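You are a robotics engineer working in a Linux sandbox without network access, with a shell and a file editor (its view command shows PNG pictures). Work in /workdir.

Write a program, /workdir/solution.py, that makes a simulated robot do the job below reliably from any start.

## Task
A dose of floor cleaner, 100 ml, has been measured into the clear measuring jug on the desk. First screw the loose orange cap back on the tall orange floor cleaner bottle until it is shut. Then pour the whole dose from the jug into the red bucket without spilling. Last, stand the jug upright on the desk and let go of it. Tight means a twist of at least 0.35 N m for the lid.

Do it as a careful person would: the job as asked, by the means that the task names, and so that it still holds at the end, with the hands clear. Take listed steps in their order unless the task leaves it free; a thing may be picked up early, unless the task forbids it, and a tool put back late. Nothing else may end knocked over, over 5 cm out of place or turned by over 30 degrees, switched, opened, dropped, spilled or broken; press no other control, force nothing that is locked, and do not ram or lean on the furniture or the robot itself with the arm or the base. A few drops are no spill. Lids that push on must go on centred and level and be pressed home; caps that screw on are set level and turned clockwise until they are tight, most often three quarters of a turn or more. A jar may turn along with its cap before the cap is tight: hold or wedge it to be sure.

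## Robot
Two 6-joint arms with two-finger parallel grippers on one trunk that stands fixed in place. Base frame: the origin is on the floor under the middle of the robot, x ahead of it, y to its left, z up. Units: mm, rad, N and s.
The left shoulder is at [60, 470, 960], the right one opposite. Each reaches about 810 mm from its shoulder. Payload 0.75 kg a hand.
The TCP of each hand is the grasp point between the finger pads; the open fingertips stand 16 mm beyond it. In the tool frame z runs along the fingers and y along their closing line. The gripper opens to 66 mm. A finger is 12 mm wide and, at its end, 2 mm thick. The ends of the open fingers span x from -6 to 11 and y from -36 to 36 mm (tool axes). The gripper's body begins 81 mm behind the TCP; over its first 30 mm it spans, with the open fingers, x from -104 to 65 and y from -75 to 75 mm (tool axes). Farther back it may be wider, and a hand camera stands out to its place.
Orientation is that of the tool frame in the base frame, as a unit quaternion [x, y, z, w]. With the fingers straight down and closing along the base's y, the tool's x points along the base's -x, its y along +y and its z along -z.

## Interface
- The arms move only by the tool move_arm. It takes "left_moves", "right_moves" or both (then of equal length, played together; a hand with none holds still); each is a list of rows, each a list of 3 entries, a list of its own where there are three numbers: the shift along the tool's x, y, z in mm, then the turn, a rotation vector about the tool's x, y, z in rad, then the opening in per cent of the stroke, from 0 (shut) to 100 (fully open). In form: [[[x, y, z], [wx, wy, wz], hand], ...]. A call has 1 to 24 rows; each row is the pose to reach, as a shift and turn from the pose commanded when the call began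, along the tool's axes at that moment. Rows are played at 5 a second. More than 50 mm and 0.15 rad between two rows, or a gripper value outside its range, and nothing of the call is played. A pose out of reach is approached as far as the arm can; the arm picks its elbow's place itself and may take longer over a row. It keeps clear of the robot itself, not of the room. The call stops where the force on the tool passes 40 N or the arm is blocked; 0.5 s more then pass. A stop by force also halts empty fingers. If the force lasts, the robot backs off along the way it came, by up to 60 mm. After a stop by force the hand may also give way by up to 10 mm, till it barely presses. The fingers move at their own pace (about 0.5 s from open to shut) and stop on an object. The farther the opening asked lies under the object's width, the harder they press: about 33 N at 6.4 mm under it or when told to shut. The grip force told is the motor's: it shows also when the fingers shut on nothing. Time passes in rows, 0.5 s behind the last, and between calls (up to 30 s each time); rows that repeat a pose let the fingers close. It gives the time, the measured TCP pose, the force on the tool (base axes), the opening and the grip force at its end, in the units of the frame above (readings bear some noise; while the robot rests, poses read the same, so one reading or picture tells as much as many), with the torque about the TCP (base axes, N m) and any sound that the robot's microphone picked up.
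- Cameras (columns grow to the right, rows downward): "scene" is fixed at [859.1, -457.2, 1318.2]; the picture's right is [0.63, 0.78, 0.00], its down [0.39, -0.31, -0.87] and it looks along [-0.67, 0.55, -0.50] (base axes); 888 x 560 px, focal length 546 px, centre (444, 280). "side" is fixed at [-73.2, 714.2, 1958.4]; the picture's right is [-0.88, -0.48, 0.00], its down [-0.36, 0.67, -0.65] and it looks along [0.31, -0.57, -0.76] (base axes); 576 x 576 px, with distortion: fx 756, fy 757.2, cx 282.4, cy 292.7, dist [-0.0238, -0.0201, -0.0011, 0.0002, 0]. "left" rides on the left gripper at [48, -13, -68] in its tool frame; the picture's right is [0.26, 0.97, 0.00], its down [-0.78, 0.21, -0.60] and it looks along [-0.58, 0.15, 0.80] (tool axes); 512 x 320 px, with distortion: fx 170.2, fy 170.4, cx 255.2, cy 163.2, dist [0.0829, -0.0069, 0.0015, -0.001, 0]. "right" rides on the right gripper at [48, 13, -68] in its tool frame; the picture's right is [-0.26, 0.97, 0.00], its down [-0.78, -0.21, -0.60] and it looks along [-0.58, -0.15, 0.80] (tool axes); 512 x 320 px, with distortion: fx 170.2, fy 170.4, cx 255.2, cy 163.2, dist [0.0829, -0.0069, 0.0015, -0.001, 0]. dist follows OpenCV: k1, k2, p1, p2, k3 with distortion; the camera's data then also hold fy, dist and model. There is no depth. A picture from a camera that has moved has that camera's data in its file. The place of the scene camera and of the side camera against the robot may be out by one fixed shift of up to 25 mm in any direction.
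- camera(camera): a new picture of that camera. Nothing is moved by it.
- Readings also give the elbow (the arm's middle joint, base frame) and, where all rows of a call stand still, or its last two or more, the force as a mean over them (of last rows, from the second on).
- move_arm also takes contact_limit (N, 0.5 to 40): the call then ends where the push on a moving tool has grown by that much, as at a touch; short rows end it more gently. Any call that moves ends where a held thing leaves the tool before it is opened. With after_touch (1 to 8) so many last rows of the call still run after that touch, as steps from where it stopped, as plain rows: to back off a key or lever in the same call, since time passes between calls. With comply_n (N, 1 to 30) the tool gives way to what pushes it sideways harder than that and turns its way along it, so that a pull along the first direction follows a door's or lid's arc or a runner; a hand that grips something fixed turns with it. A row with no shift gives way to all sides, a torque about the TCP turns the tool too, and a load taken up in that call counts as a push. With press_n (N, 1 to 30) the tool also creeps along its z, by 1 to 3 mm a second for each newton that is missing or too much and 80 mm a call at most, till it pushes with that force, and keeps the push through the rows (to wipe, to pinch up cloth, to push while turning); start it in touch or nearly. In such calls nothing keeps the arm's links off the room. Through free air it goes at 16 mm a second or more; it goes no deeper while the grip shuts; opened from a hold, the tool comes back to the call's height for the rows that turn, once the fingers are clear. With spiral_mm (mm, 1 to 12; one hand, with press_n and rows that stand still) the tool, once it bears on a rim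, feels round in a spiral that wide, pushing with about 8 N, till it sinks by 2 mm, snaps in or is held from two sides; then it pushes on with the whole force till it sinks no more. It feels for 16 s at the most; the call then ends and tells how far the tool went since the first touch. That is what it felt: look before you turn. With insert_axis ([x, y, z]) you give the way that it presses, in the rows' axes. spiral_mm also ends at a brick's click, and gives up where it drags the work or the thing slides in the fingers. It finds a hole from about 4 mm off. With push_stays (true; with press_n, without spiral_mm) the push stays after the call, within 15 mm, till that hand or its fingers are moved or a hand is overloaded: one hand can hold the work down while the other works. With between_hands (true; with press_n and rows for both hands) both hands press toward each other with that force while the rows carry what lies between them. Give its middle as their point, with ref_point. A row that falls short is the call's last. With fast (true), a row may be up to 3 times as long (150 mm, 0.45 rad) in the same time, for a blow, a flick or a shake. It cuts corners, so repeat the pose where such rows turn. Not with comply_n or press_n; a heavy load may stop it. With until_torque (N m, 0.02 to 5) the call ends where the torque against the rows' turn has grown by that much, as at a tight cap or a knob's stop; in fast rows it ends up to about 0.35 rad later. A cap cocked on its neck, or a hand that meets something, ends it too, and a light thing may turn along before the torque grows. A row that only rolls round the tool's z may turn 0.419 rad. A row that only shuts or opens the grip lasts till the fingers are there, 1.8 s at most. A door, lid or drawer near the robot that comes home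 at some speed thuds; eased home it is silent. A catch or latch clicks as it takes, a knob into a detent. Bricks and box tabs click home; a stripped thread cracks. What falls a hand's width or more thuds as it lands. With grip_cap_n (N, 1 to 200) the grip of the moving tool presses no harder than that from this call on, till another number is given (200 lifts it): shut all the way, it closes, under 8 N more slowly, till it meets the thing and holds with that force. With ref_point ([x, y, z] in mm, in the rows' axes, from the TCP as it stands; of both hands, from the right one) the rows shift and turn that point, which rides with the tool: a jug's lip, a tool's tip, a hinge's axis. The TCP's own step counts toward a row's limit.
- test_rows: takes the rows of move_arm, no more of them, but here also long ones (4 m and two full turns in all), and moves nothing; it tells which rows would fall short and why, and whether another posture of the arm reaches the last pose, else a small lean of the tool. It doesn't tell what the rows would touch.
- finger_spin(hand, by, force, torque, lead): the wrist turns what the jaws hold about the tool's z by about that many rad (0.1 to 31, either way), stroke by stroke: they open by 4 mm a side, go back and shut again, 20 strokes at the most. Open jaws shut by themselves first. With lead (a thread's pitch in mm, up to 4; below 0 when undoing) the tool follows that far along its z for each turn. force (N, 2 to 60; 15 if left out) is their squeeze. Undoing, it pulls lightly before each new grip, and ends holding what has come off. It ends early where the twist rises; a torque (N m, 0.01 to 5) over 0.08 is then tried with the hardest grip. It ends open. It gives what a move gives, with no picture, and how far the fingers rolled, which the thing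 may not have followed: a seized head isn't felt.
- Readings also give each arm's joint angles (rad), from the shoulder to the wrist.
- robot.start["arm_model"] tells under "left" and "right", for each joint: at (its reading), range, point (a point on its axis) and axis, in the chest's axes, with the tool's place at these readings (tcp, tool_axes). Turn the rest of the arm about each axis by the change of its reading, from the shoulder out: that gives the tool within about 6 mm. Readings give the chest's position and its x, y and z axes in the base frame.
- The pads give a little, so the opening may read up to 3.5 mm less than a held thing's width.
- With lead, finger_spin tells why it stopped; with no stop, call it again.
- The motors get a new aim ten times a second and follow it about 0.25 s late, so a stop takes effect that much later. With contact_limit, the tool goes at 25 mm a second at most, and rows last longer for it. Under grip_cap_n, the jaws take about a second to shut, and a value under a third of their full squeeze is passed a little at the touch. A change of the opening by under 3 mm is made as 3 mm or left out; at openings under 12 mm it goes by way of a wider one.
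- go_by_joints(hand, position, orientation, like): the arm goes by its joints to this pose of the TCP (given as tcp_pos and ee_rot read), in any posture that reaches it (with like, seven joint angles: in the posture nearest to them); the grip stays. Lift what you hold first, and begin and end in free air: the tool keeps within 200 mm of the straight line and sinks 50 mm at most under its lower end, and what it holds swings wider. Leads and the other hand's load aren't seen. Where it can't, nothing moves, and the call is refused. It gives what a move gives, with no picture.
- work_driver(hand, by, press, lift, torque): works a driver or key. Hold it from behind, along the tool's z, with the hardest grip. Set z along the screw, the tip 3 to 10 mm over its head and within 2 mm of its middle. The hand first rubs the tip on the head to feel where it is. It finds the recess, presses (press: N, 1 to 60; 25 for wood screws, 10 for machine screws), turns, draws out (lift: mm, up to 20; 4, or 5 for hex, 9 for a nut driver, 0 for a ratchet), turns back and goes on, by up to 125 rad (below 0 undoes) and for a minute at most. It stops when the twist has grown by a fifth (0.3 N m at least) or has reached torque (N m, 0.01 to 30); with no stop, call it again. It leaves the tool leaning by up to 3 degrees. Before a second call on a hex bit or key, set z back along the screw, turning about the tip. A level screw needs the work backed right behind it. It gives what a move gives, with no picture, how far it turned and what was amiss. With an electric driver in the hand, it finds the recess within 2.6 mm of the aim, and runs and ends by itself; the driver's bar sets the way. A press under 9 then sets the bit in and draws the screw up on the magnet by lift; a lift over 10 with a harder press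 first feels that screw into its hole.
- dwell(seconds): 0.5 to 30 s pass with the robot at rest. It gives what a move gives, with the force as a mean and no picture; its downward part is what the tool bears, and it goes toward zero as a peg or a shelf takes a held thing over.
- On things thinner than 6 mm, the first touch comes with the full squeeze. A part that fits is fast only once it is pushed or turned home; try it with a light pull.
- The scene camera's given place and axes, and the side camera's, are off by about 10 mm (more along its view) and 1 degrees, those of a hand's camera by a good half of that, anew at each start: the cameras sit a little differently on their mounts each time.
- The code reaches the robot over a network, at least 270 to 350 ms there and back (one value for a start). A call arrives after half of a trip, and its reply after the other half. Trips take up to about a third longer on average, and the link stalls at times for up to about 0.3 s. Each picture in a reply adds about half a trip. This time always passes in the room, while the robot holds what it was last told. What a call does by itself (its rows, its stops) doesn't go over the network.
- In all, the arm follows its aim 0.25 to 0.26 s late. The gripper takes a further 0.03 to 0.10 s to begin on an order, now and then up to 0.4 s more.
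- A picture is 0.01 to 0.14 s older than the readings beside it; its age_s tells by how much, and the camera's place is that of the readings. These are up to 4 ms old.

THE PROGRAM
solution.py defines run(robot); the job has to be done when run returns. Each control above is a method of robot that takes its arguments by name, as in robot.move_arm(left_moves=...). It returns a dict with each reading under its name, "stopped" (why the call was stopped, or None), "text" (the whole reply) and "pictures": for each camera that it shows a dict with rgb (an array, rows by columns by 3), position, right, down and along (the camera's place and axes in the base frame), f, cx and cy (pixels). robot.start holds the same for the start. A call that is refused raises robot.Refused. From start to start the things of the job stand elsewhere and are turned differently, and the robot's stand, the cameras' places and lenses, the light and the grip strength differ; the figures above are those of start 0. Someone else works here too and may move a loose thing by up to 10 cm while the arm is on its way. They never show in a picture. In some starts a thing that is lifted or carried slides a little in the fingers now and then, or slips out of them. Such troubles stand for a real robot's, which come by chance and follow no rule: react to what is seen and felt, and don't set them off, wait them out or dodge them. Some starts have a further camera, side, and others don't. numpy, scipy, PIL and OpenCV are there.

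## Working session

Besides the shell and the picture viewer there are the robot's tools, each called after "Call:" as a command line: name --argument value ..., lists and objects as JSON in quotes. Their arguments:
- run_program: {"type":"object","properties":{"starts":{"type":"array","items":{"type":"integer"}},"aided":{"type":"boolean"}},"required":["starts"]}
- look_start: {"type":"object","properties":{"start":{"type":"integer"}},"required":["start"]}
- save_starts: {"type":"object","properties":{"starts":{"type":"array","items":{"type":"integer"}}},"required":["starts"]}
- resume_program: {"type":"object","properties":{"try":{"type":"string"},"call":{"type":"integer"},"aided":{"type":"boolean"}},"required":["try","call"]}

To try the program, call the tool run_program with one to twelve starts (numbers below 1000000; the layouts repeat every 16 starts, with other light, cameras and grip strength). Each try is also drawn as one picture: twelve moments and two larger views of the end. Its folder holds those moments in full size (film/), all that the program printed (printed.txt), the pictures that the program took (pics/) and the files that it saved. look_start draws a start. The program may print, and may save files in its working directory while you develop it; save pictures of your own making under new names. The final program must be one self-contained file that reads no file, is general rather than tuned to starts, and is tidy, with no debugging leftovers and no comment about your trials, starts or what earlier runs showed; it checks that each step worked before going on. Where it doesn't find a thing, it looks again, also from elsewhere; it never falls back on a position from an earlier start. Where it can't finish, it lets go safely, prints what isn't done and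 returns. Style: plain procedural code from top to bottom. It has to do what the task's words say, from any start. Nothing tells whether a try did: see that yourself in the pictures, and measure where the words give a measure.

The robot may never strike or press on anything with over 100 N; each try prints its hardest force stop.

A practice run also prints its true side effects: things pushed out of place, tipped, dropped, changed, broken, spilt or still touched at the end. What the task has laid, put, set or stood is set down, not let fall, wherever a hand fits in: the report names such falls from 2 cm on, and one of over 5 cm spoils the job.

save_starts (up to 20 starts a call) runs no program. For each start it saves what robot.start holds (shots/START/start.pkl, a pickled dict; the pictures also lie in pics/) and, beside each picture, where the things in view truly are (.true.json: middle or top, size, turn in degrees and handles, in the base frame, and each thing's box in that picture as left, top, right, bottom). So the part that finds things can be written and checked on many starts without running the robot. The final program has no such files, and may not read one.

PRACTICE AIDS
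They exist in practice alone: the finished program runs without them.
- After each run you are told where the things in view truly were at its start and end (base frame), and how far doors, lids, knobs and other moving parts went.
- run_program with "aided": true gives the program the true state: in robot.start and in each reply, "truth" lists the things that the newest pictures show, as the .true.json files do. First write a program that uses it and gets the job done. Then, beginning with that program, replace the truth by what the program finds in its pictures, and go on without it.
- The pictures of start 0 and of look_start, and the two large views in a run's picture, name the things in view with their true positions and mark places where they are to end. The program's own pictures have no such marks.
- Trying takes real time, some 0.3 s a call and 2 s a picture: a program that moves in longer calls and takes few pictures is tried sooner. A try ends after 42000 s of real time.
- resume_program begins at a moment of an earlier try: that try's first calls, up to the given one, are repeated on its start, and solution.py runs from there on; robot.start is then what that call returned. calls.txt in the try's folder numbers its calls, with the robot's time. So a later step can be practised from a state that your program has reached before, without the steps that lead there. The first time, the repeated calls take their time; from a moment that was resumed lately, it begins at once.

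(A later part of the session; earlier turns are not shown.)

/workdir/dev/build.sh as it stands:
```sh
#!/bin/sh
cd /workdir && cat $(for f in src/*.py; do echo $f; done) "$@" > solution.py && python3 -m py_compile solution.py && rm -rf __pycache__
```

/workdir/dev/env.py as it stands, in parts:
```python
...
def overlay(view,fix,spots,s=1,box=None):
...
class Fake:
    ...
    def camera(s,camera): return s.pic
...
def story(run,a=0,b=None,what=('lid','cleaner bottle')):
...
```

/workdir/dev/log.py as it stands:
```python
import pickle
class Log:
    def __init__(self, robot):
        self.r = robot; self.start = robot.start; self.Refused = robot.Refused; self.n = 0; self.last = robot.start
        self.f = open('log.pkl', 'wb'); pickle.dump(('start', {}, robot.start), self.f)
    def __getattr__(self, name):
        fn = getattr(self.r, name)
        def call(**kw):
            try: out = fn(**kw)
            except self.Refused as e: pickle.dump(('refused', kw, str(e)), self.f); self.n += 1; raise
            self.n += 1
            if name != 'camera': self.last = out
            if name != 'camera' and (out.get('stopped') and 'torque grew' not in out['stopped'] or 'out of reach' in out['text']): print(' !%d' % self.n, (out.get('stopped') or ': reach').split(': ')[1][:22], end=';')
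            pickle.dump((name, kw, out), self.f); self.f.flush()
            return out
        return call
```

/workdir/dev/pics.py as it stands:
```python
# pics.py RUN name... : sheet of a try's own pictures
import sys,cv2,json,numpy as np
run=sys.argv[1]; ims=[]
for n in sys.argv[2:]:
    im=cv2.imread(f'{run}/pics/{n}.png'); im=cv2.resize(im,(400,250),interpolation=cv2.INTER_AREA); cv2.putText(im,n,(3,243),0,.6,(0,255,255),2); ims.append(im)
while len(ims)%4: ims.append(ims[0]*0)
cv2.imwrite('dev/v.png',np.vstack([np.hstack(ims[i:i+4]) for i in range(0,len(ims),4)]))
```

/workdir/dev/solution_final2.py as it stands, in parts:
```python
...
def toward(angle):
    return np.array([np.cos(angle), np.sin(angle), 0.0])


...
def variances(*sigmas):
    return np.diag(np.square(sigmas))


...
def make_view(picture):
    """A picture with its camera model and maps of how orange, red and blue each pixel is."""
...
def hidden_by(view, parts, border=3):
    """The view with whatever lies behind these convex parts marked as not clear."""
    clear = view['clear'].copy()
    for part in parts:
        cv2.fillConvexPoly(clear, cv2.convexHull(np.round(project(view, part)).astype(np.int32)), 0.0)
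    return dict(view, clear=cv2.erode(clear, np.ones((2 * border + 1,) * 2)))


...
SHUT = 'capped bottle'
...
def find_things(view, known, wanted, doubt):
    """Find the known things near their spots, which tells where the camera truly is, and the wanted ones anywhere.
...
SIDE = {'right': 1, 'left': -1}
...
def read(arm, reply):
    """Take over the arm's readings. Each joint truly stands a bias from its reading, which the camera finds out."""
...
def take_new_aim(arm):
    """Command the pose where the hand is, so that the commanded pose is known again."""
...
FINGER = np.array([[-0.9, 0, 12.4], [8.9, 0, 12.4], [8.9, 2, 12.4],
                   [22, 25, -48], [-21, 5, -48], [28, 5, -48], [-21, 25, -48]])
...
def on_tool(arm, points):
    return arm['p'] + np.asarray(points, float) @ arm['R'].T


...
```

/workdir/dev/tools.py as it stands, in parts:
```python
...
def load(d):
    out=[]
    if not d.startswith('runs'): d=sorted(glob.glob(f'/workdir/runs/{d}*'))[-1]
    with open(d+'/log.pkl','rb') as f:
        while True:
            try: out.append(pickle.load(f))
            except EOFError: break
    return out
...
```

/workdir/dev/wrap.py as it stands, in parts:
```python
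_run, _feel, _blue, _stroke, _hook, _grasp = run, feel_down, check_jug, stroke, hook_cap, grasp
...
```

View /workdir/dev/v.png

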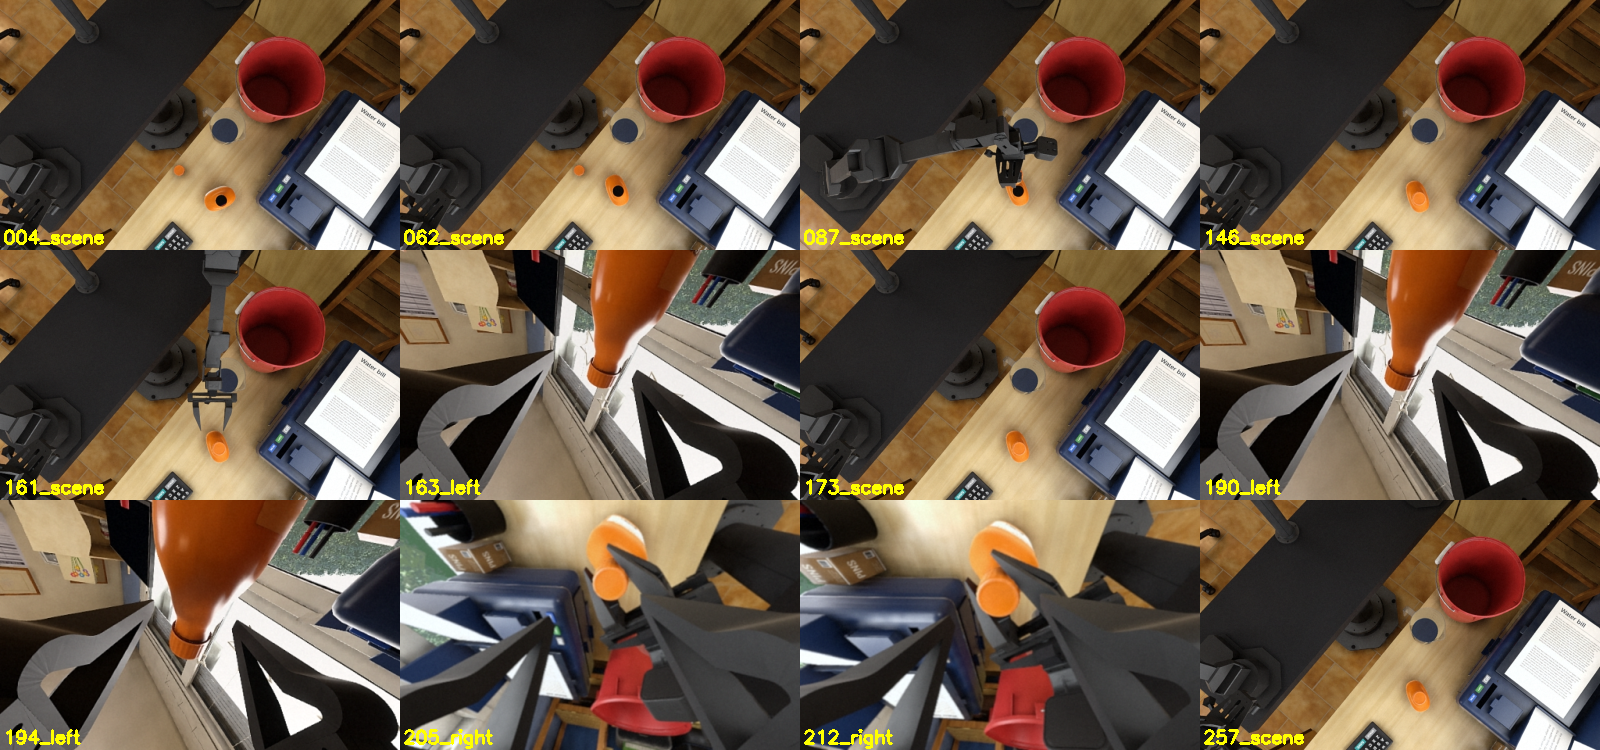

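```bash
cd /workdir && cat dev/resume.py; cat dev/plantest.py; python3 - <<'E'
import sys; sys.path.insert(0,'dev')
from env import *
import glob,os
rows=[]
for run in sorted(glob.glob('runs/0[34]*')):
    if not os.path.exists(run+'/log.pkl') or int(run[5:8])<35: continue
    try: L=load(run)
    except Exception as e: continue
    ks=[i for i,(n,kw,o) in enumerate(L) if n=='move_arm' and kw.get('until_torque')]
    if not ks: continue
    a,b=max(ks[0]-28,0),min(ks[-1]+8,len(L))
    st={'left':0,'right':0}
    for n,kw,o in L[a:b]:
        if n=='move_arm' and o['stopped'] and 'force on' in o['stopped']: st['left' if 'left_moves' in kw else 'right']+=1
    o=L[ks[0]][2]
    rows.append((o['right_joint angles'][3],o['left_joint angles'][3],run[5:],int(run.split('start')[1])%16,len(ks),st['right'],st['left'],np.round(o['right_tcp_pos'][:2])))
for r in sorted(rows,key=lambda r:r[0])[:34]: print('%.2f %.2f %s L%d strokes %d stops R%d L%d'%r[:7],r[7])
print(len(rows))
E
```

```text
def run(robot):
    robot.start['pictures'] = {c: robot.camera(camera=c)['pictures'][c] for c in ('scene', 'left', 'right')}
    try: robot.start['pictures']['side'] = robot.camera(camera='side')['pictures']['side']
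    except Exception: pass
    global put_cap_on, tighten_cap
    def put_cap_on(right, left):
        right['memory']['jug'] = np.array([355.0, 38.0, 0.0])
        for arm in (right, left): take_new_aim(arm)
    def tighten_cap(right, left): pass
    _run(Log(robot))
exec(open('/workdir/dev/env.py').read())
for st in range(16):
  try:
    T=layout(st); t=time.time()
    if st==6: r=plan_jug_shift(T); print(r[0],r[2]['shift'],r[2]['pours'],time.time()-t); T['jug']+=r[2]['shift']
    g0,_,sh=plan_bottle_shift(T,'bottle'); gs=plan_pinch(T,'bottle',BOTTLE_LEANS,sh); pp=(at_height(T['bottle'],DESK+236),gs[2]); qq=inverse('right',[shifted(pp,T['bottle'],k*sh,18) for k in (0,1)])[:,2].min(); T=dict(T,bottle=T['bottle']+sh)
    gc,_,R=plan_cap(T)
    g,c,p=plan_hold({(SHUT if k=='bottle' else k):v for k,v in T.items()},SHUT); ask=abs(wrap(2*(p['azimuth']-T['bottle'][2])))/2
    o='%2d room %.0f cap %2.0f lean %4.1f sh %s pinch %.0f/%.1f q%.2f spare %.0f hold %.0f az %.0f ask %.0f dip %.2f roll %.0f mid %.1f |'%(st,g0,gc,-R[2,0],(sh*[1,1,57]).round().astype(int),gs[0],gs[2][2,0],qq,spare_reach(T['bottle']),g,np.degrees(p['azimuth']),np.degrees(ask),p['dip'],p['roll'],p['middle'])
    del T['cap']
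    gj,_,g=plan_jug(T); gp,c,(carry,pour)=plan_pour(T,g)
    P=inverse('left',jug_poses(g,carry+pour))
    print(o,'pours %.0f R20 %.2f gap %.0f %.0f'%(np.degrees(g['pours']),g['R'][2,0],gj,gp),'room %.2f q%.2f'%(joint_room(P),P[:,2].min()),'%.1fs'%(time.time()-t))
  except Failed as e: print(o,e)
0.50 1.13 039_start103 L7 strokes 5 stops R0 L0 [447. -79.]
0.52 0.85 041_start114 L2 strokes 4 stops R1 L0 [ 468. -101.]
0.53 0.87 038_start18 L2 strokes 3 stops R0 L0 [ 468. -104.]
0.54 0.89 036_start2 L2 strokes 4 stops R1 L0 [ 467. -103.]
0.54 1.12 040_start103 L7 strokes 4 stops R1 L0 [448. -81.]
0.55 1.12 049_start6007 L7 strokes 4 stops R3 L0 [446. -81.]
0.55 1.33 036_start14 L14 strokes 3 stops R0 L0 [446. -71.]
0.55 0.93 049_start6002 L2 strokes 3 stops R1 L0 [464. -97.]
0.56 0.71 035_start12 L12 strokes 3 stops R0 L0 [ 514. -158.]
0.57 1.15 037_start23 L7 strokes 3 stops R0 L0 [446. -75.]
0.58 0.74 038_start28 L12 strokes 4 stops R1 L0 [ 512. -155.]
0.58 0.70 041_start108 L12 strokes 3 stops R0 L0 [ 515. -161.]
0.58 1.34 037_start30 L14 strokes 3 stops R0 L0 [449. -70.]
0.60 1.34 041_start110 L14 strokes 3 stops R0 L0 [446. -66.]
0.67 1.18 035_start14 L14 strokes 4 stops R0 L0 [452. -92.]
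0.69 1.22 038_start36 L4 strokes 3 stops R0 L0 [ 481. -118.]
0.71 1.18 039_start100 L4 strokes 3 stops R0 L0 [ 475. -109.]
0.74 0.99 039_start104 L8 strokes 3 stops R0 L0 [447. -96.]
0.74 1.03 049_start6008 L8 strokes 4 stops R1 L0 [445. -93.]
0.75 1.25 037_start20 L4 strokes 3 stops R0 L0 [ 473. -115.]
0.78 1.26 049_start6004 L4 strokes 3 stops R0 L0 [ 476. -115.]
0.78 1.27 036_start8 L8 strokes 3 stops R0 L0 [442. -93.]
0.84 0.72 044_start5002 L10 strokes 3 stops R0 L0 [ 455. -122.]
0.85 0.98 045_start5002 L10 strokes 3 stops R0 L0 [ 455. -125.]
0.87 0.72 035_start10 L10 strokes 4 stops R0 L0 [ 449. -124.]
0.90 0.97 049_start6010 L10 strokes 3 stops R0 L0 [ 452. -128.]
0.91 0.99 038_start26 L10 strokes 3 stops R0 L0 [ 448. -126.]
0.95 0.61 049_start6011 L11 strokes 3 stops R0 L0 [ 452. -127.]
0.95 1.23 041_start115 L3 strokes 3 stops R0 L0 [ 436. -123.]
0.96 1.26 037_start19 L3 strokes 3 stops R0 L0 [ 430. -121.]
0.97 0.93 039_start106 L10 strokes 3 stops R0 L0 [ 447. -133.]
0.98 1.23 049_start6003 L3 strokes 3 stops R0 L0 [ 432. -126.]
0.99 0.62 037_start27 L11 strokes 3 stops R0 L0 [ 447. -126.]
1.02 1.36 049_start6005 L5 strokes 3 stops R0 L0 [ 425. -119.]
62
```

```bash
cd /workdir && python3 - <<'E'
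import glob,os
for run in ('runs/050_start7004','runs/050_start7009'):
    cams=[l.split()[0] for l in open(run+'/calls.txt') if 'camera' in l]
    pics=sorted(os.path.basename(p)[:-4] for p in glob.glob(run+'/pics/*.png') if '000_' not in p)
    print(len(cams),len(pics),' '.join(f'{p}={c}' for p,c in list(zip(pics,cams))[18:48]))
E
python3 dev/plantest.py
```

```text
84 84 096_right=79 145_side=122 146_scene=123 148_right=125 150_right=127 154_left=130 156_left=132 161_scene=136 162_side=137 163_left=138 172_side=146 173_scene=147 175_right=149 177_right=151 181_left=154 183_left=156 188_scene=160 189_side=161 190_left=162 194_left=166 203_scene=174 204_side=175 205_right=176 212_right=183 256_side=223 257_scene=224 259_right=226 261_right=228 264_left=231 267_left=233
83 83 115_left=94 126_scene=103 127_side=104 128_right=105 139_side=114 140_scene=115 142_right=117 144_right=119 148_left=122 150_left=124 154_scene=127 155_left=128 161_left=134 168_scene=140 169_side=141 170_right=142 175_right=147 216_side=183 217_scene=184 219_right=186 221_right=188 225_left=191 227_left=193 230_scene=196 231_left=197 234_left=200 241_left=207 243_scene=209 244_left=210 252_side=218
 0 room 17 cap 31 lean  0.0 sh [ 0  0 31] pinch 30/-0.2 q1.36 spare 69 hold 16 az -20 ask 0 dip 0.00 roll 3 mid 0.0 | pours 46 R20 -0.20 gap 20 29 room 0.40 q0.91 1.2s
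 1 room 11 cap 24 lean -0.2 sh [0 0 0] pinch 30/-0.2 q1.38 spare 67 hold 16 az -20 ask 2 dip 0.07 roll 0 mid 0.0 | pours -46 R20 0.20 gap 11 15 room 0.08 q0.87 1.1s
 2 room 10 cap 18 lean -0.4 sh [ -3 -45 -10] pinch 30/-0.5 q1.20 spare 12 hold 26 az -10 ask 0 dip 0.07 roll 3 mid 0.0 | pours -112 R20 -0.20 gap 19 27 room 0.26 q0.75 6.8s
 3 room 16 cap 35 lean  0.2 sh [0 0 0] pinch 30/-0.2 q1.28 spare 49 hold 23 az -30 ask 13 dip 0.07 roll 3 mid 0.0 | pours 68 R20 -0.20 gap 16 23 room 0.28 q0.78 1.4s
 4 room 16 cap 22 lean -0.4 sh [-21 -21  12] pinch 30/-0.5 q1.28 spare 18 hold 25 az -40 ask 0 dip 0.07 roll 3 mid 0.0 | pours 46 R20 -0.00 gap 26 26 room 0.17 q0.67 3.9s
 5 room 12 cap 29 lean  0.2 sh [0 0 0] pinch 30/-0.2 q1.30 spare 54 hold 25 az -30 ask 4 dip 0.07 roll 3 mid 0.0 | pours -112 R20 -0.35 gap 12 12 room 0.29 q0.79 1.3s
8.588902919491886 [ 0. 80.  0.] -0.8028514559173916 0.6472980976104736
 6 room 16 cap 26 lean  0.0 sh [-21 -21  27] pinch 30/-0.2 q1.38 spare 95 hold 16 az -20 ask 0 dip 0.07 roll 0 mid 0.0 | pours -46 R20 0.20 gap 22 22 room 0.06 q0.75 10.9s
 7 room 13 cap 35 lean  0.2 sh [0 0 0] pinch 30/-0.3 q1.18 spare 15 hold 20 az -20 ask 9 dip 0.00 roll 3 mid 0.0 | pours -112 R20 -0.20 gap 18 22 room 0.36 q0.86 1.8s
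 8 room 21 cap 35 lean  0.4 sh [  0   0 -89] pinch 30/-0.4 q1.21 spare 23 hold 26 az -20 ask 0 dip 0.07 roll 3 mid 0.0 | pours 46 R20 -0.00 gap 27 30 room 0.31 q0.81 1.5s
 9 room 17 cap 21 lean  0.0 sh [38 23 82] pinch 30/-0.0 q1.49 spare 123 hold 16 az -30 ask 0 dip 0.07 roll 0 mid 0.0 | pours 68 R20 -0.35 gap 17 20 room 0.13 q0.63 15.7s
10 room 20 cap 33 lean  0.2 sh [ 0  0 81] pinch 30/-0.3 q1.24 spare 41 hold 26 az -20 ask 0 dip 0.07 roll 3 mid 0.0 | pours 46 R20 -0.20 gap 20 26 room 0.21 q0.71 1.7s
11 room 21 cap 28 lean  0.4 sh [-30   0  73] pinch 18/-0.3 q1.27 spare 57 hold 21 az -10 ask 0 dip 0.14 roll 3 mid 0.0 | pours -132 R20 0.20 gap 21 21 room 0.06 q0.55 11.5s
12 room 18 cap 33 lean  0.2 sh [-30   0  77] pinch 20/-0.5 q1.23 spare 20 hold 16 az -40 ask 0 dip 0.07 roll 0 mid 0.0 | pours 46 R20 -0.20 gap 20 23 room 0.11 q0.61 3.1s
13 room 17 cap 17 lean  0.0 sh [  0   0 -69] pinch 30/-0.0 q1.51 spare 126 hold 18 az -30 ask 0 dip 0.14 roll 3 mid 0.0 | pours 68 R20 -0.35 gap 17 21 room 0.12 q0.61 1.7s
14 room 16 cap 31 lean  0.2 sh [-11 -11  21] pinch 30/-0.4 q1.24 spare 18 hold 26 az -20 ask 0 dip 0.07 roll 3 mid 0.0 | pours 90 R20 -0.00 gap 27 35 room 0.20 q0.70 4.4s
15 room 20 cap 22 lean  0.4 sh [ 15   0 -86] pinch 28/-0.1 q1.27 spare 73 hold 26 az -30 ask 0 dip 0.07 roll 3 mid 0.0 | pours 46 R20 -0.20 gap 20 26 room 0.21 q0.71 5.6s
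```

```bash
cd /workdir && cat > dev/resume2.py <<'E'
def run(robot):
    robot.start['pictures'] = {c: robot.camera(camera=c)['pictures'][c] for c in ('scene', 'left', 'right')}
    try: robot.start['pictures']['side'] = robot.camera(camera='side')['pictures']['side']
    except Exception: pass
    global put_cap_on, pour_dose, stand_jug
    def put_cap_on(right, left):
        for arm in (right, left): take_new_aim(arm)
    def pour_dose(right, left): pass
    def stand_jug(right, left): pass
    _run(Log(robot))
E
dev/build.sh dev/log.py dev/wrap.py dev/resume2.py; sed -n 117,123p runs/050_start7004/calls.txt
```

```text
117 178.4 s move_arm
118 181.1 s move_arm
119 183.1 s move_arm
120 188.8 s move_arm
121 189.8 s move_arm
122 190.1 s camera
123 191.0 s camera
```

Call:
resume_program --try "050_start7004" --call 121 --aided true

```text
start 7004: the program ran to its end; ended at 590 s after 204 calls; force stops 2, the hardest at 40 N; side effects: none; picture: runs/051_start7004/film.png
truly, at the start (base frame, mm): cleaner bottle middle [539.0, -165.0, 854.0], turned 63.0 degrees; measuring jug middle [395.0, 40.0, 802.0], turned 180.0 degrees; bucket middle [450.0, 240.0, 862.0], turned -90.0 degrees; office desk top [450.0, 80.0, 730.0], turned -90.0 degrees; bucket handle middle [326.0, 240.0, 968.0], turned to 93.0 degrees (shut 93.0, open -93.0)
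truly, at the end (base frame, mm): cleaner bottle middle [529.0, -159.0, 854.0], turned 149.0 degrees; measuring jug middle [395.0, 40.0, 802.0], turned 180.0 degrees; bucket middle [450.0, 240.0, 862.0], turned -90.0 degrees; office desk top [450.0, 80.0, 730.0], turned -90.0 degrees; bucket handle middle [326.0, 240.0, 968.0], turned to 93.0 degrees (shut 93.0, open -93.0)
truly, parts that move: bucket handle turns from 93 (shut) to -93 (open) degrees: 93 at the start, 93 to 93 on the way, 93 at the end; printer scan key slides from 0 (shut) to 2 (open) mm: -0 at the start, -0 to -0 on the way, -0 at the end; printer copy key slides from 0 (shut) to 2 (open) mm: -0 at the start, -0 to -0 on the way, -0 at the end; keyboard space key slides from 0 (shut) to 2 (open) mm: -0 at the start, -0 to -0 on the way, -0 at the end; keyboard z key slides from 0 (shut) to 2 (open) mm: -0 at the start, -0 to -0 on the way, -0 at the end; keyboard x key slides from 0 (shut) to 2 (open) mm: -0 at the start, -0 to -0 on the way, -0 at the end; printer power key slides from 0 (shut) to 2 (open) mm: -0 at the start, -0 to -0 on the way, -0 at the end; ink hatch turns from 0 (shut) to 95 (open) degrees: -0 at the start, -0 to -0 on the way, -0 at the end
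Trouble in screwing the cap tight: a pose is out of reach.
 !84 the force on the tool ; 0.12!Trouble in screwing the cap tight: the cap is stuck before it is home.
 !101 the force on the tool ; 2.38 0.65! 0.47! 0.44! 0.81! 0.06!The cap is tight, the dose is in the bucket and the jug stands on the desk.
```

```bash
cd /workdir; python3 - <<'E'
import sys; sys.path.insert(0,'dev')
from env import *
L=load('runs/051_start7004')
story('runs/051_start7004',0,3,('cleaner bottle',))
for i,(n,kw,o) in enumerate(L):
    if n=='move_arm' and (kw.get('until_torque') or o['stopped']):
        h='left' if 'left_moves' in kw else 'right'
        print(i,h[0],len(kw.get(h+'_moves',[])),kw.get('until_torque'),o[h+'_tcp_pos'],'F',o[h+'_force'],'T',o[h+'_wrist_torque'],'q2 %.2f/%.2f q4 %.2f q5 %.2f'%(o['right_joint angles'][3],o['left_joint angles'][3],o[h+'_joint angles'][5],o[h+'_joint angles'][6]),'w',o['right_gripper_width'],o['left_gripper_width'],(o['stopped'] or '')[30:60])
for i,(n,kw,o) in enumerate(L):
    T={t['name']:t for t in (o.get('truth') or [])} if n=='camera' else {}
    if 'cleaner bottle' in T and kw['camera']=='scene': print(i,T['cleaner bottle']['centre'],T['cleaner bottle'].get('yaw'),T['cleaner bottle'].get('tilt'),T.get('lid',{}).get('centre'),T.get('lid',{}).get('yaw'))
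E
```

```text
0 R0 [240,-441,1177] [9,2,10] q2 1.64 w66  bot [529,-164,854] y149.0 t0
1 R0 [240,-442,1177] [1,1,-5] q2 1.64 w66  bot [529,-164,854] y149.0 t0
2 L0 [241,440,1176] [6,0,1] q2 1.65 w66  bot [529,-164,854] y149.0 t0
84 r 2 None [529.7, -168.1, 990.6] F [-9.4, -5.5, -3.9] T [0.08, -0.17, 0.03] q2 0.53/0.58 q4 1.76 q5 -1.17 w 65.5 33.5  the force on the tool passed 
92 r 24 0.55 [527.6, -165.3, 988.6] F [3.1, 4.0, 2.2] T [0.03, -0.03, -0.57] q2 0.58/0.58 q4 1.73 q5 -1.04 w 38.8 33.2  the torque grew by the amount
101 l 5 None [528.8, -152.1, 937.9] F [-18.2, 22.4, 5.9] T [-0.19, -0.25, 0.08] q2 1.64/0.78 q4 0.32 q5 2.82 w 65.6 66.0 the force on the tool passed i
162 r 24 0.55 [531.7, -167.7, 982.9] F [16.2, 8.0, 12.2] T [-0.99, 0.81, 0.2] q2 0.60/0.53 q4 1.70 q5 1.21 w 38.1 34.9 
167 r 24 0.55 [528.8, -161.8, 987.0] F [-27.1, -17.0, -7.6] T [0.15, -0.46, -0.39] q2 0.59/0.53 q4 1.71 q5 -0.52 w 37.9 34.7  the torque grew by the amount
172 r 24 0.55 [528.1, -161.9, 985.0] F [-23.9, -16.1, -6.9] T [0.11, -0.35, -0.36] q2 0.59/0.54 q4 1.71 q5 -0.72 w 38.8 34.7 : the torque grew by the amoun
177 r 24 0.55 [527.4, -161.4, 987.2] F [-27.7, -17.2, -9.1] T [0.18, -0.48, -0.43] q2 0.60/0.54 q4 1.70 q5 -0.77 w 38.6 34.5 : the torque grew by the amoun
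182 r 24 0.55 [527.1, -161.7, 984.4] F [-23.2, -13.4, -6.2] T [0.18, -0.35, -0.3] q2 0.60/0.54 q4 1.70 q5 -0.42 w 36.6 34.3 : the torque grew by the amoun
187 r 24 0.55 [523.8, -157.6, 985.2] F [-5.3, -2.5, -0.5] T [0.19, -0.2, -0.59] q2 0.59/0.55 q4 1.71 q5 -1.18 w 37.7 34.3  the torque grew by the amount
4 [529.0, -164.0, 854.0] 149.0 0 [529.0, -164.0, 972.0] -121.0
18 [529.0, -164.0, 854.0] 149.0 0 [529.0, -164.0, 972.0] -121.0
37 [529.0, -164.0, 854.0] 149.0 0 [529.0, -164.0, 972.0] -121.0
52 [529.0, -164.0, 854.0] 149.0 0 [529.0, -164.0, 972.0] -121.0
69 [527.0, -165.0, 854.0] 148.0 0 [528.0, -165.0, 973.0] -121.0
108 [527.0, -164.0, 854.0] 147.0 0 [527.0, -164.0, 972.0] -127.0
122 [527.0, -164.0, 854.0] 147.0 0 [527.0, -164.0, 972.0] -127.0
137 [528.0, -164.0, 854.0] 147.0 0 [528.0, -163.0, 973.0] -127.0
```

```bash
cd /workdir && cat > solution.py <<'E'
def run(robot):
    S = robot.start
    print(S['left_tcp_pos'], S['left_gripper_width'], S['stopped'])
    print([l for l in S['text'].split('\n') if 'sound' in l or 'thud' in l])
    for c in ('scene', 'side', 'left'):
        o = robot.camera(camera=c)
        print([(t['centre'], t.get('yaw'), t.get('tilt')) for t in o.get('truth') or [] if 'jug' in t['name']])
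E
```

```text
(no output)
```

Call:
resume_program --try "050_start7009" --call 211 --aided true

```text
start 7009: the program ran to its end; ended at 427 s after 3 calls; force stops 0; side effects: jug tipped; spilled 37 ml or g; jug is still touched; jug was dropped, not set down; something was spilt; picture: runs/052_start7009/film.png
truly, at the start (base frame, mm): cleaner bottle middle [357.0, -79.0, 854.0], turned 162.0 degrees; measuring jug middle [345.0, 40.0, 802.0], turned 180.0 degrees; bucket middle [414.0, 252.0, 862.0], turned -179.0 degrees; office desk top [400.0, 80.0, 730.0], turned -90.0 degrees; bucket handle middle [411.0, 376.0, 968.0], turned to 93.0 degrees (shut 93.0, open -93.0); keyboard print key middle [431.0, -474.0, 746.0], slid to -0.0 (shut 0.0, open 2.0); keyboard mail key middle [428.0, -526.0, 746.0], slid to -0.0 (shut 0.0, open 2.0); keyboard save key middle [435.0, -422.0, 746.0], slid to -0.0 (shut 0.0, open 2.0); keyboard m key middle [457.0, -477.0, 746.0], slid to -0.0 (shut 0.0, open 2.0); keyboard n key middle [458.0, -458.0, 746.0], slid to -0.0 (shut 0.0, open 2.0); keyboard back key middle [455.0, -506.0, 746.0], slid to -0.0 (shut 0.0, open 2.0); keyboard b key middle [460.0, -439.0, 746.0], slid to -0.0 (shut 0.0, open 2.0); keyboard enter key middle [453.0, -534.0, 746.0], slid to -0.0 (shut 0.0, open 2.0); keyboard v key middle [461.0, -420.0, 746.0], slid to -0.0 (shut 0.0, open 2.0); keyboard space key middle [438.0, -370.0, 746.0], slid to -0.0 (shut 0.0, open 2.0); keyboard c key middle [462.0, -401.0, 746.0], slid to -0.0 (shut 0.0, open 2.0)
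truly, at the end (base frame, mm): cleaner bottle middle [357.0, -80.0, 854.0], turned 162.0 degrees; measuring jug middle [259.0, 23.0, 780.0], turned -176.0 degrees; bucket middle [414.0, 252.0, 862.0], turned -179.0 degrees; office desk top [400.0, 80.0, 730.0], turned -90.0 degrees; lid middle [357.0, -80.0, 970.0], turned -99.0 degrees; printer power key middle [607.0, 10.0, 922.0], slid to -0.0 (shut 0.0, open 2.0); bucket handle middle [411.0, 376.0, 968.0], turned to 93.0 degrees (shut 93.0, open -93.0); printer copy key middle [607.0, -26.0, 922.0], slid to -0.0 (shut 0.0, open 2.0); printer scan key middle [607.0, -62.0, 922.0], slid to -0.0 (shut 0.0, open 2.0); printer output flap middle [586.0, 135.0, 814.0], turned to 0.0 degrees (shut 0.0, open 90.0); ink hatch middle [696.0, -35.0, 936.0], turned to -0.0 degrees (shut 0.0, open 95.0)
truly, parts that move: bucket handle turns from 93 (shut) to -93 (open) degrees: 93 at the start, 93 to 93 on the way, 93 at the end; keyboard print key slides from 0 (shut) to 2 (open) mm: -0 at the start, -0 to -0 on the way, -0 at the end; keyboard mail key slides from 0 (shut) to 2 (open) mm: -0 at the start, -0 to -0 on the way, -0 at the end; keyboard save key slides from 0 (shut) to 2 (open) mm: -0 at the start, -0 to -0 on the way, -0 at the end; keyboard m key slides from 0 (shut) to 2 (open) mm: -0 at the start, -0 to -0 on the way, -0 at the end; keyboard n key slides from 0 (shut) to 2 (open) mm: -0 at the start, -0 to -0 on the way, -0 at the end; keyboard back key slides from 0 (shut) to 2 (open) mm: -0 at the start, -0 to -0 on the way, -0 at the end; keyboard b key slides from 0 (shut) to 2 (open) mm: -0 at the start, -0 to -0 on the way, -0 at the end
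[311.9, 73.2, 1018.2] 0.0 stopped in row 14 (left hand): the held thing left the tool; the commanded pose is now the measured one
[]
[([259.0, 23.0, 780.0], -176.0, 85)]
[([259.0, 23.0, 780.0], -176.0, 85)]
[([259.0, 23.0, 780.0], -176.0, 85)]
```

```bash
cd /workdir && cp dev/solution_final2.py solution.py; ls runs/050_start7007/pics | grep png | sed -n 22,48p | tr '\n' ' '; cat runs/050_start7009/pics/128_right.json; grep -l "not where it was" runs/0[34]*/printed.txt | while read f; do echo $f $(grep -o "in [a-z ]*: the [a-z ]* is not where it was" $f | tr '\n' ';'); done
```

```text
079_side.png 080_right.png 084_right.png 131_side.png 132_scene.png 134_right.png 136_right.png 140_left.png 142_left.png 146_scene.png 147_left.png 155_side.png 156_scene.png 158_right.png 160_right.png 164_left.png 166_left.png 170_scene.png 171_left.png 174_left.png 185_scene.png 186_side.png 187_right.png 192_right.png 228_side.png 229_scene.png 231_right.png {"position": [377.5, -127.5, 1145.1], "right": [-0.9699, -0.2429, -0.0154], "down": [-0.2049, 0.7804, 0.5908], "along": [-0.1316, 0.5762, -0.8066], "f": 170.2, "cx": 255.2, "cy": 163.2, "fy": 170.4, "dist": [0.0829, -0.0069, 0.0015, -0.001, 0], "model": "radial", "age_s": 0.088}runs/035_start13/printed.txt in pouring the dose: the jug is not where it was;
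runs/036_start14/printed.txt in pouring the dose: the jug is not where it was;
runs/037_start18/printed.txt in putting the cap on: the bottle is not where it was;in putting the cap on: the bottle is not where it was;
runs/042_start5006/printed.txt in screwing the cap tight: the shut is not where it was;
runs/042_start5007/printed.txt in pouring the dose: the jug is not where it was;in pouring the dose: the jug is not where it was;in pouring the dose: the jug is not where it was;in pouring the dose: the jug is not where it was;in pouring the dose: the jug is not where it was;
runs/043_start5007/printed.txt in pouring the dose: the jug is not where it was;
```

```bash
cd /workdir && ls runs/042_start5006/pics | grep png | sed -n 18,46p | tr '\n' ' '; cat > dev/lookfail.py <<'E'
exec(open('/workdir/dev/env.py').read())
def pic(run,name):
    d=json.load(open(f'runs/{run}/pics/{name}.json')); d['rgb']=cv2.imread(f'runs/{run}/pics/{name}.png')[...,::-1].copy(); return d
def tool_of(d,hand):
    s=SIDE[hand]; C=np.array([[-.26*s,.97,0],[-.78,-.21*s,-.6],[-.58,-.15*s,.8]]).T
    u,_,vt=np.linalg.svd(np.column_stack([d['right'],d['down'],d['along']])@C.T); R=u@vt
    return np.array(d['position'])-R@[48,13*s,-68],R
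def jugspot(x,y,yaw): a=np.radians(yaw)+np.pi; return np.r_[np.array([x,y])+14.7*toward(a)[:2],a]
CASES=[('050_start7004','163_left',{SHUT:[529,-164,np.radians(149)],'bucket':[450,240,0],'jug':jugspot(395,40,180)}),
       ('050_start7004','190_left',{SHUT:[529,-164,np.radians(149)],'bucket':[450,240,0],'jug':jugspot(395,40,180)}),
       ('050_start7007','147_left',{SHUT:[430,-162,np.radians(-31)],'bucket':[400,240,0],'jug':jugspot(345,40,180)}),
       ('050_start7009','128_right',{SHUT:[357,-79,np.radians(162)],'bucket':[414,252,0],'jug':jugspot(345,40,180)})]
ims=[]
for run,name,T in CASES:
    hand=name.split('_')[1]; d=pic(run,name); p,R=tool_of(d,hand); T={k:np.array(v,float) for k,v in T.items()}
    arm=dict(p=p,R=R,width=66.)
    view=hidden_by(make_view(d),[on_tool(arm,(FINGER+[0,33,0])*[1,s,1]) for s in(-1,1)])
    doubt=variances(10,10,8,.04,.04,.04)
    _fit=fit
    def fit(*a):
        r=_fit(*a); print('  ',{k:np.round(v,2).tolist() for k,v in r[3].items()},np.round(r[0]*[1,1,1,57,57,57],1)); return r
    fix,_,spots=find_things(view,T,(),doubt); fit=_fit
    print(run,name,list(spots))
    ims.append(np.hstack([overlay(view,fix,spots),cv2.cvtColor((view['labelled']*255).astype(np.uint8),cv2.COLOR_GRAY2RGB)]))
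cv2.imwrite('dev/v.png',np.vstack([np.hstack(ims[:2]),np.hstack(ims[2:4])])[...,::-1])
E
python3 dev/lookfail.py
```

```text
072_side.png 073_right.png 078_right.png 088_scene.png 089_right.png 093_right.png 145_side.png 146_scene.png 148_right.png 150_right.png 154_left.png 156_left.png 160_scene.png 161_left.png 169_side.png 170_scene.png 172_right.png 174_right.png 178_left.png 180_left.png 184_scene.png 185_left.png 191_left.png 201_scene.png 202_side.png 203_right.png 209_right.png 247_side.png 248_scene.png    {'capped bottle': [0.65, 0.49], 'bucket': [0.0, 0.0], 'jug': [0.0, 0.0]} [-17.6   8.4  -7.1   0.7   0.7  -0.9]
   {'capped bottle': [0.65, 0.49], 'jug': [0.0, 0.0]} [-17.6   8.4  -7.1   0.7   0.7  -0.9]
   {'capped bottle': [0.65, 0.49]} [-17.6   8.4  -7.1   0.7   0.7  -0.9]
   {'capped bottle': [0.65, 0.48], 'bucket': [0.0, 0.0], 'jug': [0.0, 0.0]} [-18.2   8.6  -7.4   0.8   0.7  -0.7]
   {'capped bottle': [0.65, 0.48], 'jug': [0.0, 0.0]} [-18.2   8.6  -7.4   0.8   0.7  -0.7]
   {'capped bottle': [0.65, 0.48]} [-18.2   8.6  -7.4   0.8   0.7  -0.7]
   {'capped bottle': [0.65, 0.48], 'bucket': [0.0, 0.0], 'jug': [0.0, 0.0]} [-18.1   8.6  -7.4   0.8   0.7  -0.7]
   {'capped bottle': [0.65, 0.48], 'jug': [0.0, 0.0]} [-18.1   8.6  -7.4   0.8   0.7  -0.7]
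   {'capped bottle': [0.65, 0.48]} [-18.1   8.6  -7.4   0.8   0.7  -0.7]
   {'capped bottle': [0.65, 0.48], 'bucket': [0.0, 0.0], 'jug': [0.0, 0.0]} [-18.1   8.5  -7.2   1.1   0.4  -0.4]
   {'capped bottle': [0.65, 0.48], 'jug': [0.0, 0.0]} [-18.1   8.5  -7.2   1.1   0.4  -0.4]
   {'capped bottle': [0.65, 0.48]} [-18.1   8.5  -7.2   1.1   0.4  -0.4]
   {'capped bottle': [0.65, 0.48], 'bucket': [0.0, 0.0], 'jug': [0.0, 0.0]} [-17.7   8.2  -7.6   0.8   0.4  -0.6]
   {'capped bottle': [0.65, 0.48], 'jug': [0.0, 0.0]} [-17.7   8.2  -7.6   0.8   0.4  -0.6]
   {'capped bottle': [0.65, 0.48]} [-17.7   8.2  -7.6   0.8   0.4  -0.6]
050_start7004 163_left ['capped bottle']
   {'capped bottle': [0.65, 0.49], 'bucket': [0.0, 0.0], 'jug': [0.0, 0.0]} [-17.3   8.6  -7.6   1.    0.4  -0.4]
   {'capped bottle': [0.65, 0.49], 'jug': [0.0, 0.0]} [-17.3   8.6  -7.6   1.    0.4  -0.4]
   {'capped bottle': [0.65, 0.49]} [-17.3   8.6  -7.6   1.    0.4  -0.4]
   {'capped bottle': [0.65, 0.49], 'bucket': [0.0, 0.0], 'jug': [0.0, 0.0]} [-16.3   7.4  -7.9   0.8   0.   -0.3]
   {'capped bottle': [0.65, 0.49], 'jug': [0.0, 0.0]} [-16.3   7.4  -7.9   0.8   0.   -0.3]
   {'capped bottle': [0.65, 0.49]} [-16.3   7.4  -7.9   0.8   0.   -0.3]
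   {'capped bottle': [0.65, 0.49], 'bucket': [0.0, 0.0], 'jug': [0.0, 0.0]} [-17.3   8.6  -7.6   1.    0.3  -0.4]
   {'capped bottle': [0.65, 0.49], 'jug': [0.0, 0.0]} [-17.3   8.6  -7.6   1.    0.3  -0.4]
   {'capped bottle': [0.65, 0.49]} [-17.3   8.6  -7.6   1.    0.3  -0.4]
   {'capped bottle': [0.65, 0.48], 'bucket': [0.0, 0.0], 'jug': [0.0, 0.0]} [-17.4   8.7  -7.8   1.    0.3  -0.4]
   {'capped bottle': [0.65, 0.48], 'jug': [0.0, 0.0]} [-17.4   8.7  -7.8   1.    0.3  -0.4]
   {'capped bottle': [0.65, 0.48]} [-17.4   8.7  -7.8   1.    0.3  -0.4]
   {'capped bottle': [0.65, 0.49], 'bucket': [0.0, 0.0], 'jug': [0.0, 0.0]} [-17.3   8.6  -7.7   1.1   0.3  -0.4]
   {'capped bottle': [0.65, 0.49], 'jug': [0.0, 0.0]} [-17.3   8.6  -7.7   1.1   0.3  -0.4]
   {'capped bottle': [0.65, 0.49]} [-17.3   8.6  -7.7   1.1   0.3  -0.4]
050_start7004 190_left ['capped bottle']
   {'capped bottle': [1.0, 0.83], 'bucket': [0.0, 0.0], 'jug': [0.0, 0.0]} [12.7 -1.1 -3.3  2.7 -2.2  0.4]
   {'capped bottle': [1.0, 0.83], 'jug': [0.0, 0.0]} [12.7 -1.1 -3.3  2.7 -2.2  0.4]
   {'capped bottle': [1.0, 0.83]} [12.7 -1.1 -3.3  2.7 -2.2  0.4]
   {'capped bottle': [1.0, 0.8], 'bucket': [0.0, 0.0], 'jug': [0.0, 0.0]} [12.8 -1.1 -3.2  2.7 -2.2  0.4]
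   {'capped bottle': [1.0, 0.8], 'jug': [0.0, 0.0]} [12.8 -1.1 -3.2  2.7 -2.2  0.4]
   {'capped bottle': [1.0, 0.8]} [12.8 -1.1 -3.2  2.7 -2.2  0.4]
   {'capped bottle': [1.0, 0.8], 'bucket': [0.0, 0.0], 'jug': [0.0, 0.0]} [12.8 -1.1 -3.3  2.7 -2.2  0.4]
   {'capped bottle': [1.0, 0.8], 'jug': [0.0, 0.0]} [12.8 -1.1 -3.3  2.7 -2.2  0.4]
   {'capped bottle': [1.0, 0.8]} [12.8 -1.1 -3.3  2.7 -2.2  0.4]
   {'capped bottle': [1.0, 0.77], 'bucket': [0.0, 0.0], 'jug': [0.0, 0.0]} [12.7 -1.1 -3.3  2.7 -2.2  0.4]
   {'capped bottle': [1.0, 0.77], 'jug': [0.0, 0.0]} [12.7 -1.1 -3.3  2.7 -2.2  0.4]
   {'capped bottle': [1.0, 0.77]} [12.7 -1.1 -3.3  2.7 -2.2  0.4]
   {'capped bottle': [1.0, 0.78], 'bucket': [0.0, 0.0], 'jug': [0.0, 0.0]} [12.7 -1.1 -3.2  2.7 -2.2  0.3]
   {'capped bottle': [1.0, 0.78], 'jug': [0.0, 0.0]} [12.7 -1.1 -3.2  2.7 -2.2  0.3]
   {'capped bottle': [1.0, 0.78]} [12.7 -1.1 -3.2  2.7 -2.2  0.3]
050_start7007 147_left ['capped bottle']
   {'capped bottle': [1.0, 0.58], 'bucket': [0.47, 0.39], 'jug': [1.0, 0.46]} [ 4.   0.   8.2 -0.6  1.9  2.7]
   {'capped bottle': [1.0, 0.54], 'bucket': [0.47, 0.41], 'jug': [1.0, 0.46]} [ 4.7 -0.7  5.7 -0.3  2.2  2.6]
   {'capped bottle': [1.0, 0.58], 'bucket': [0.47, 0.39], 'jug': [1.0, 0.46]} [ 4.   0.   8.3 -0.6  1.9  2.7]
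   {'capped bottle': [1.0, 0.58], 'bucket': [0.47, 0.39], 'jug': [1.0, 0.46]} [ 4.   0.   8.2 -0.6  1.9  2.7]
   {'capped bottle': [1.0, 0.58], 'bucket': [0.47, 0.39], 'jug': [1.0, 0.46]} [ 4.   0.   8.2 -0.6  1.9  2.7]
050_start7009 128_right ['capped bottle', 'bucket', 'jug']
```

View /workdir/dev/v.png

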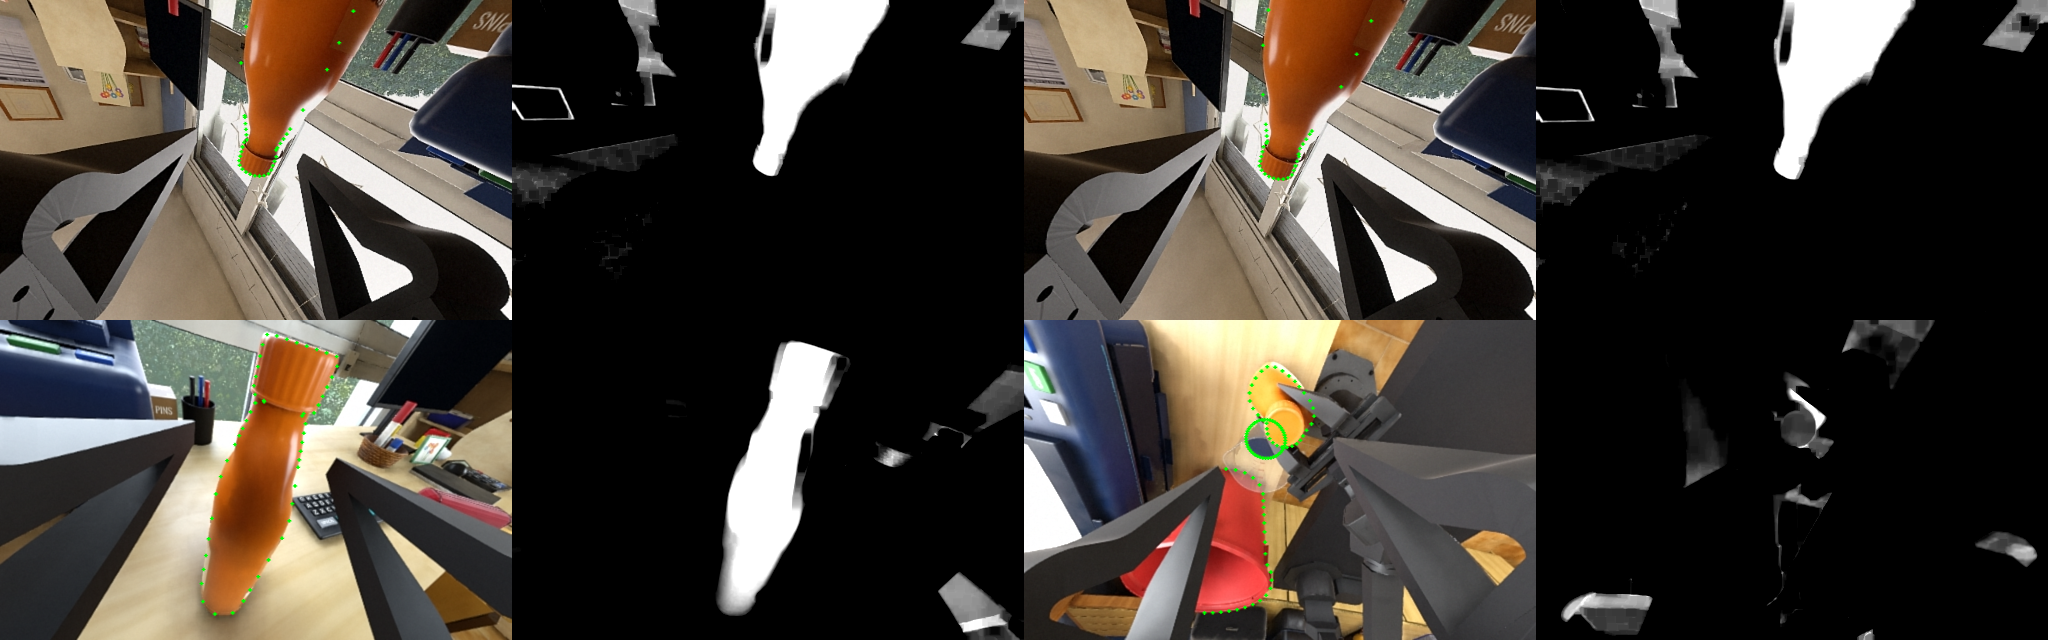

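```bash
cd /workdir && python3 - <<'E'
import cv2,numpy as np
for n,pts in (('128_right',[(245,60),(238,75),(262,104),(255,90),(275,70),(200,60),(180,120),(210,150),(300,20),(330,40),(350,170),(220,230),(200,200)]),):
    im=cv2.imread(f'runs/050_start7009/pics/{n}.png')[...,::-1].astype(np.float32); im=cv2.GaussianBlur(im,(0,0),.7)+6
    for x,y in pts:
        r,g,b=im[y,x]; print((x,y),np.round(im[y,x]-6).astype(int),'warm %.2f yellow %.2f'%((r-g)/(r+g),(g-b)/(g+b)))
E
cat dev/loctest.py; ls dev/cases | wc -l; python3 dev/pics.py runs/050_start7009 128_right 170_right 175_right 142_right
```

```text
(245, 60) [254 202  78] warm 0.11 yellow 0.43
(238, 75) [254 220  94] warm 0.07 yellow 0.39
(262, 104) [255 187  62] warm 0.15 yellow 0.48
(255, 90) [252 205 104] warm 0.10 yellow 0.31
(275, 70) [139 126 114] warm 0.05 yellow 0.05
(200, 60) [231 191 134] warm 0.09 yellow 0.17
(180, 120) [169 129  84] warm 0.13 yellow 0.20
(210, 150) [159 112  98] warm 0.16 yellow 0.06
(300, 20) [255 255 187] warm 0.00 yellow 0.15
(330, 40) [103 102 101] warm 0.01 yellow 0.01
(350, 170) [61 61 62] warm -0.00 yellow -0.01
(220, 230) [191  52  46] warm 0.55 yellow 0.05
(200, 200) [194  55  42] warm 0.54 yellow 0.11
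# usage: loctest.py [filter expr] : joint locate on stored sights; ref = fit with true spots
exec(open('/workdir/dev/env.py').read())
FIL=sys.argv[1] if len(sys.argv)>1 else 'True'; D=np.array((25,25,7,.05,.05,.04)); ims=[]
KEY=dict(cap=(0,0,21),bottle=(0,0,236),shut=(0,0,245),jug=(-77,0,120))
def key(v,f,n,s): w=placed(v,f); return v['R']@((standing(np.array(KEY[n],float),s)-w['p'])@w['R'])
for c in cases():
    n=c['name']
    if not n or c['cam'] not in SIDE or not eval(FIL): continue
    v=view_of(c); K=c['things']; T=dict(c['truth']); T['shut']=T['bottle']; T={k:T[k] for k in K}
    if c['load']: v=hidden_by(v,[c['tcp'][0]+(c['load']['p']+SOLIDS['cap'][0]@c['load']['R'].T)@c['tcp'][1].T],0)
    t=time.time(); f,s=find_things(v,K,set(K),60,np.zeros(6),D); t=time.time()-t
    F0=FIRM; FIRM=(.5,.5,.02); fr,sr=find_things(v,T,set(T),60,np.zeros(6),D); FIRM=F0
    if n in s and n in sr:
        if n=='jug': s[n][2]=K[n][2]; sr[n][2]=T[n][2]
        d=key(v,f,n,s[n])-key(v,fr,n,sr[n])
    else: d=None
    print(c['run'][-1],c['n'],c['cam'][0],n,'d',d if d is None else d.round(0),'fix',f[:3].round(0),f[3:],'ref',fr[:3].round(0),fr[3:],''.join(k[1] for k in s),''.join(k[1] for k in sr),'%.1f'%t)
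    im=overlay(v,f,s); cv2.putText(im,c['run'][-1]+' '+str(c['n']),(4,310),0,.7,(255,255,0),2); ims.append(im)
sheet(ims[:12],3)
5
```

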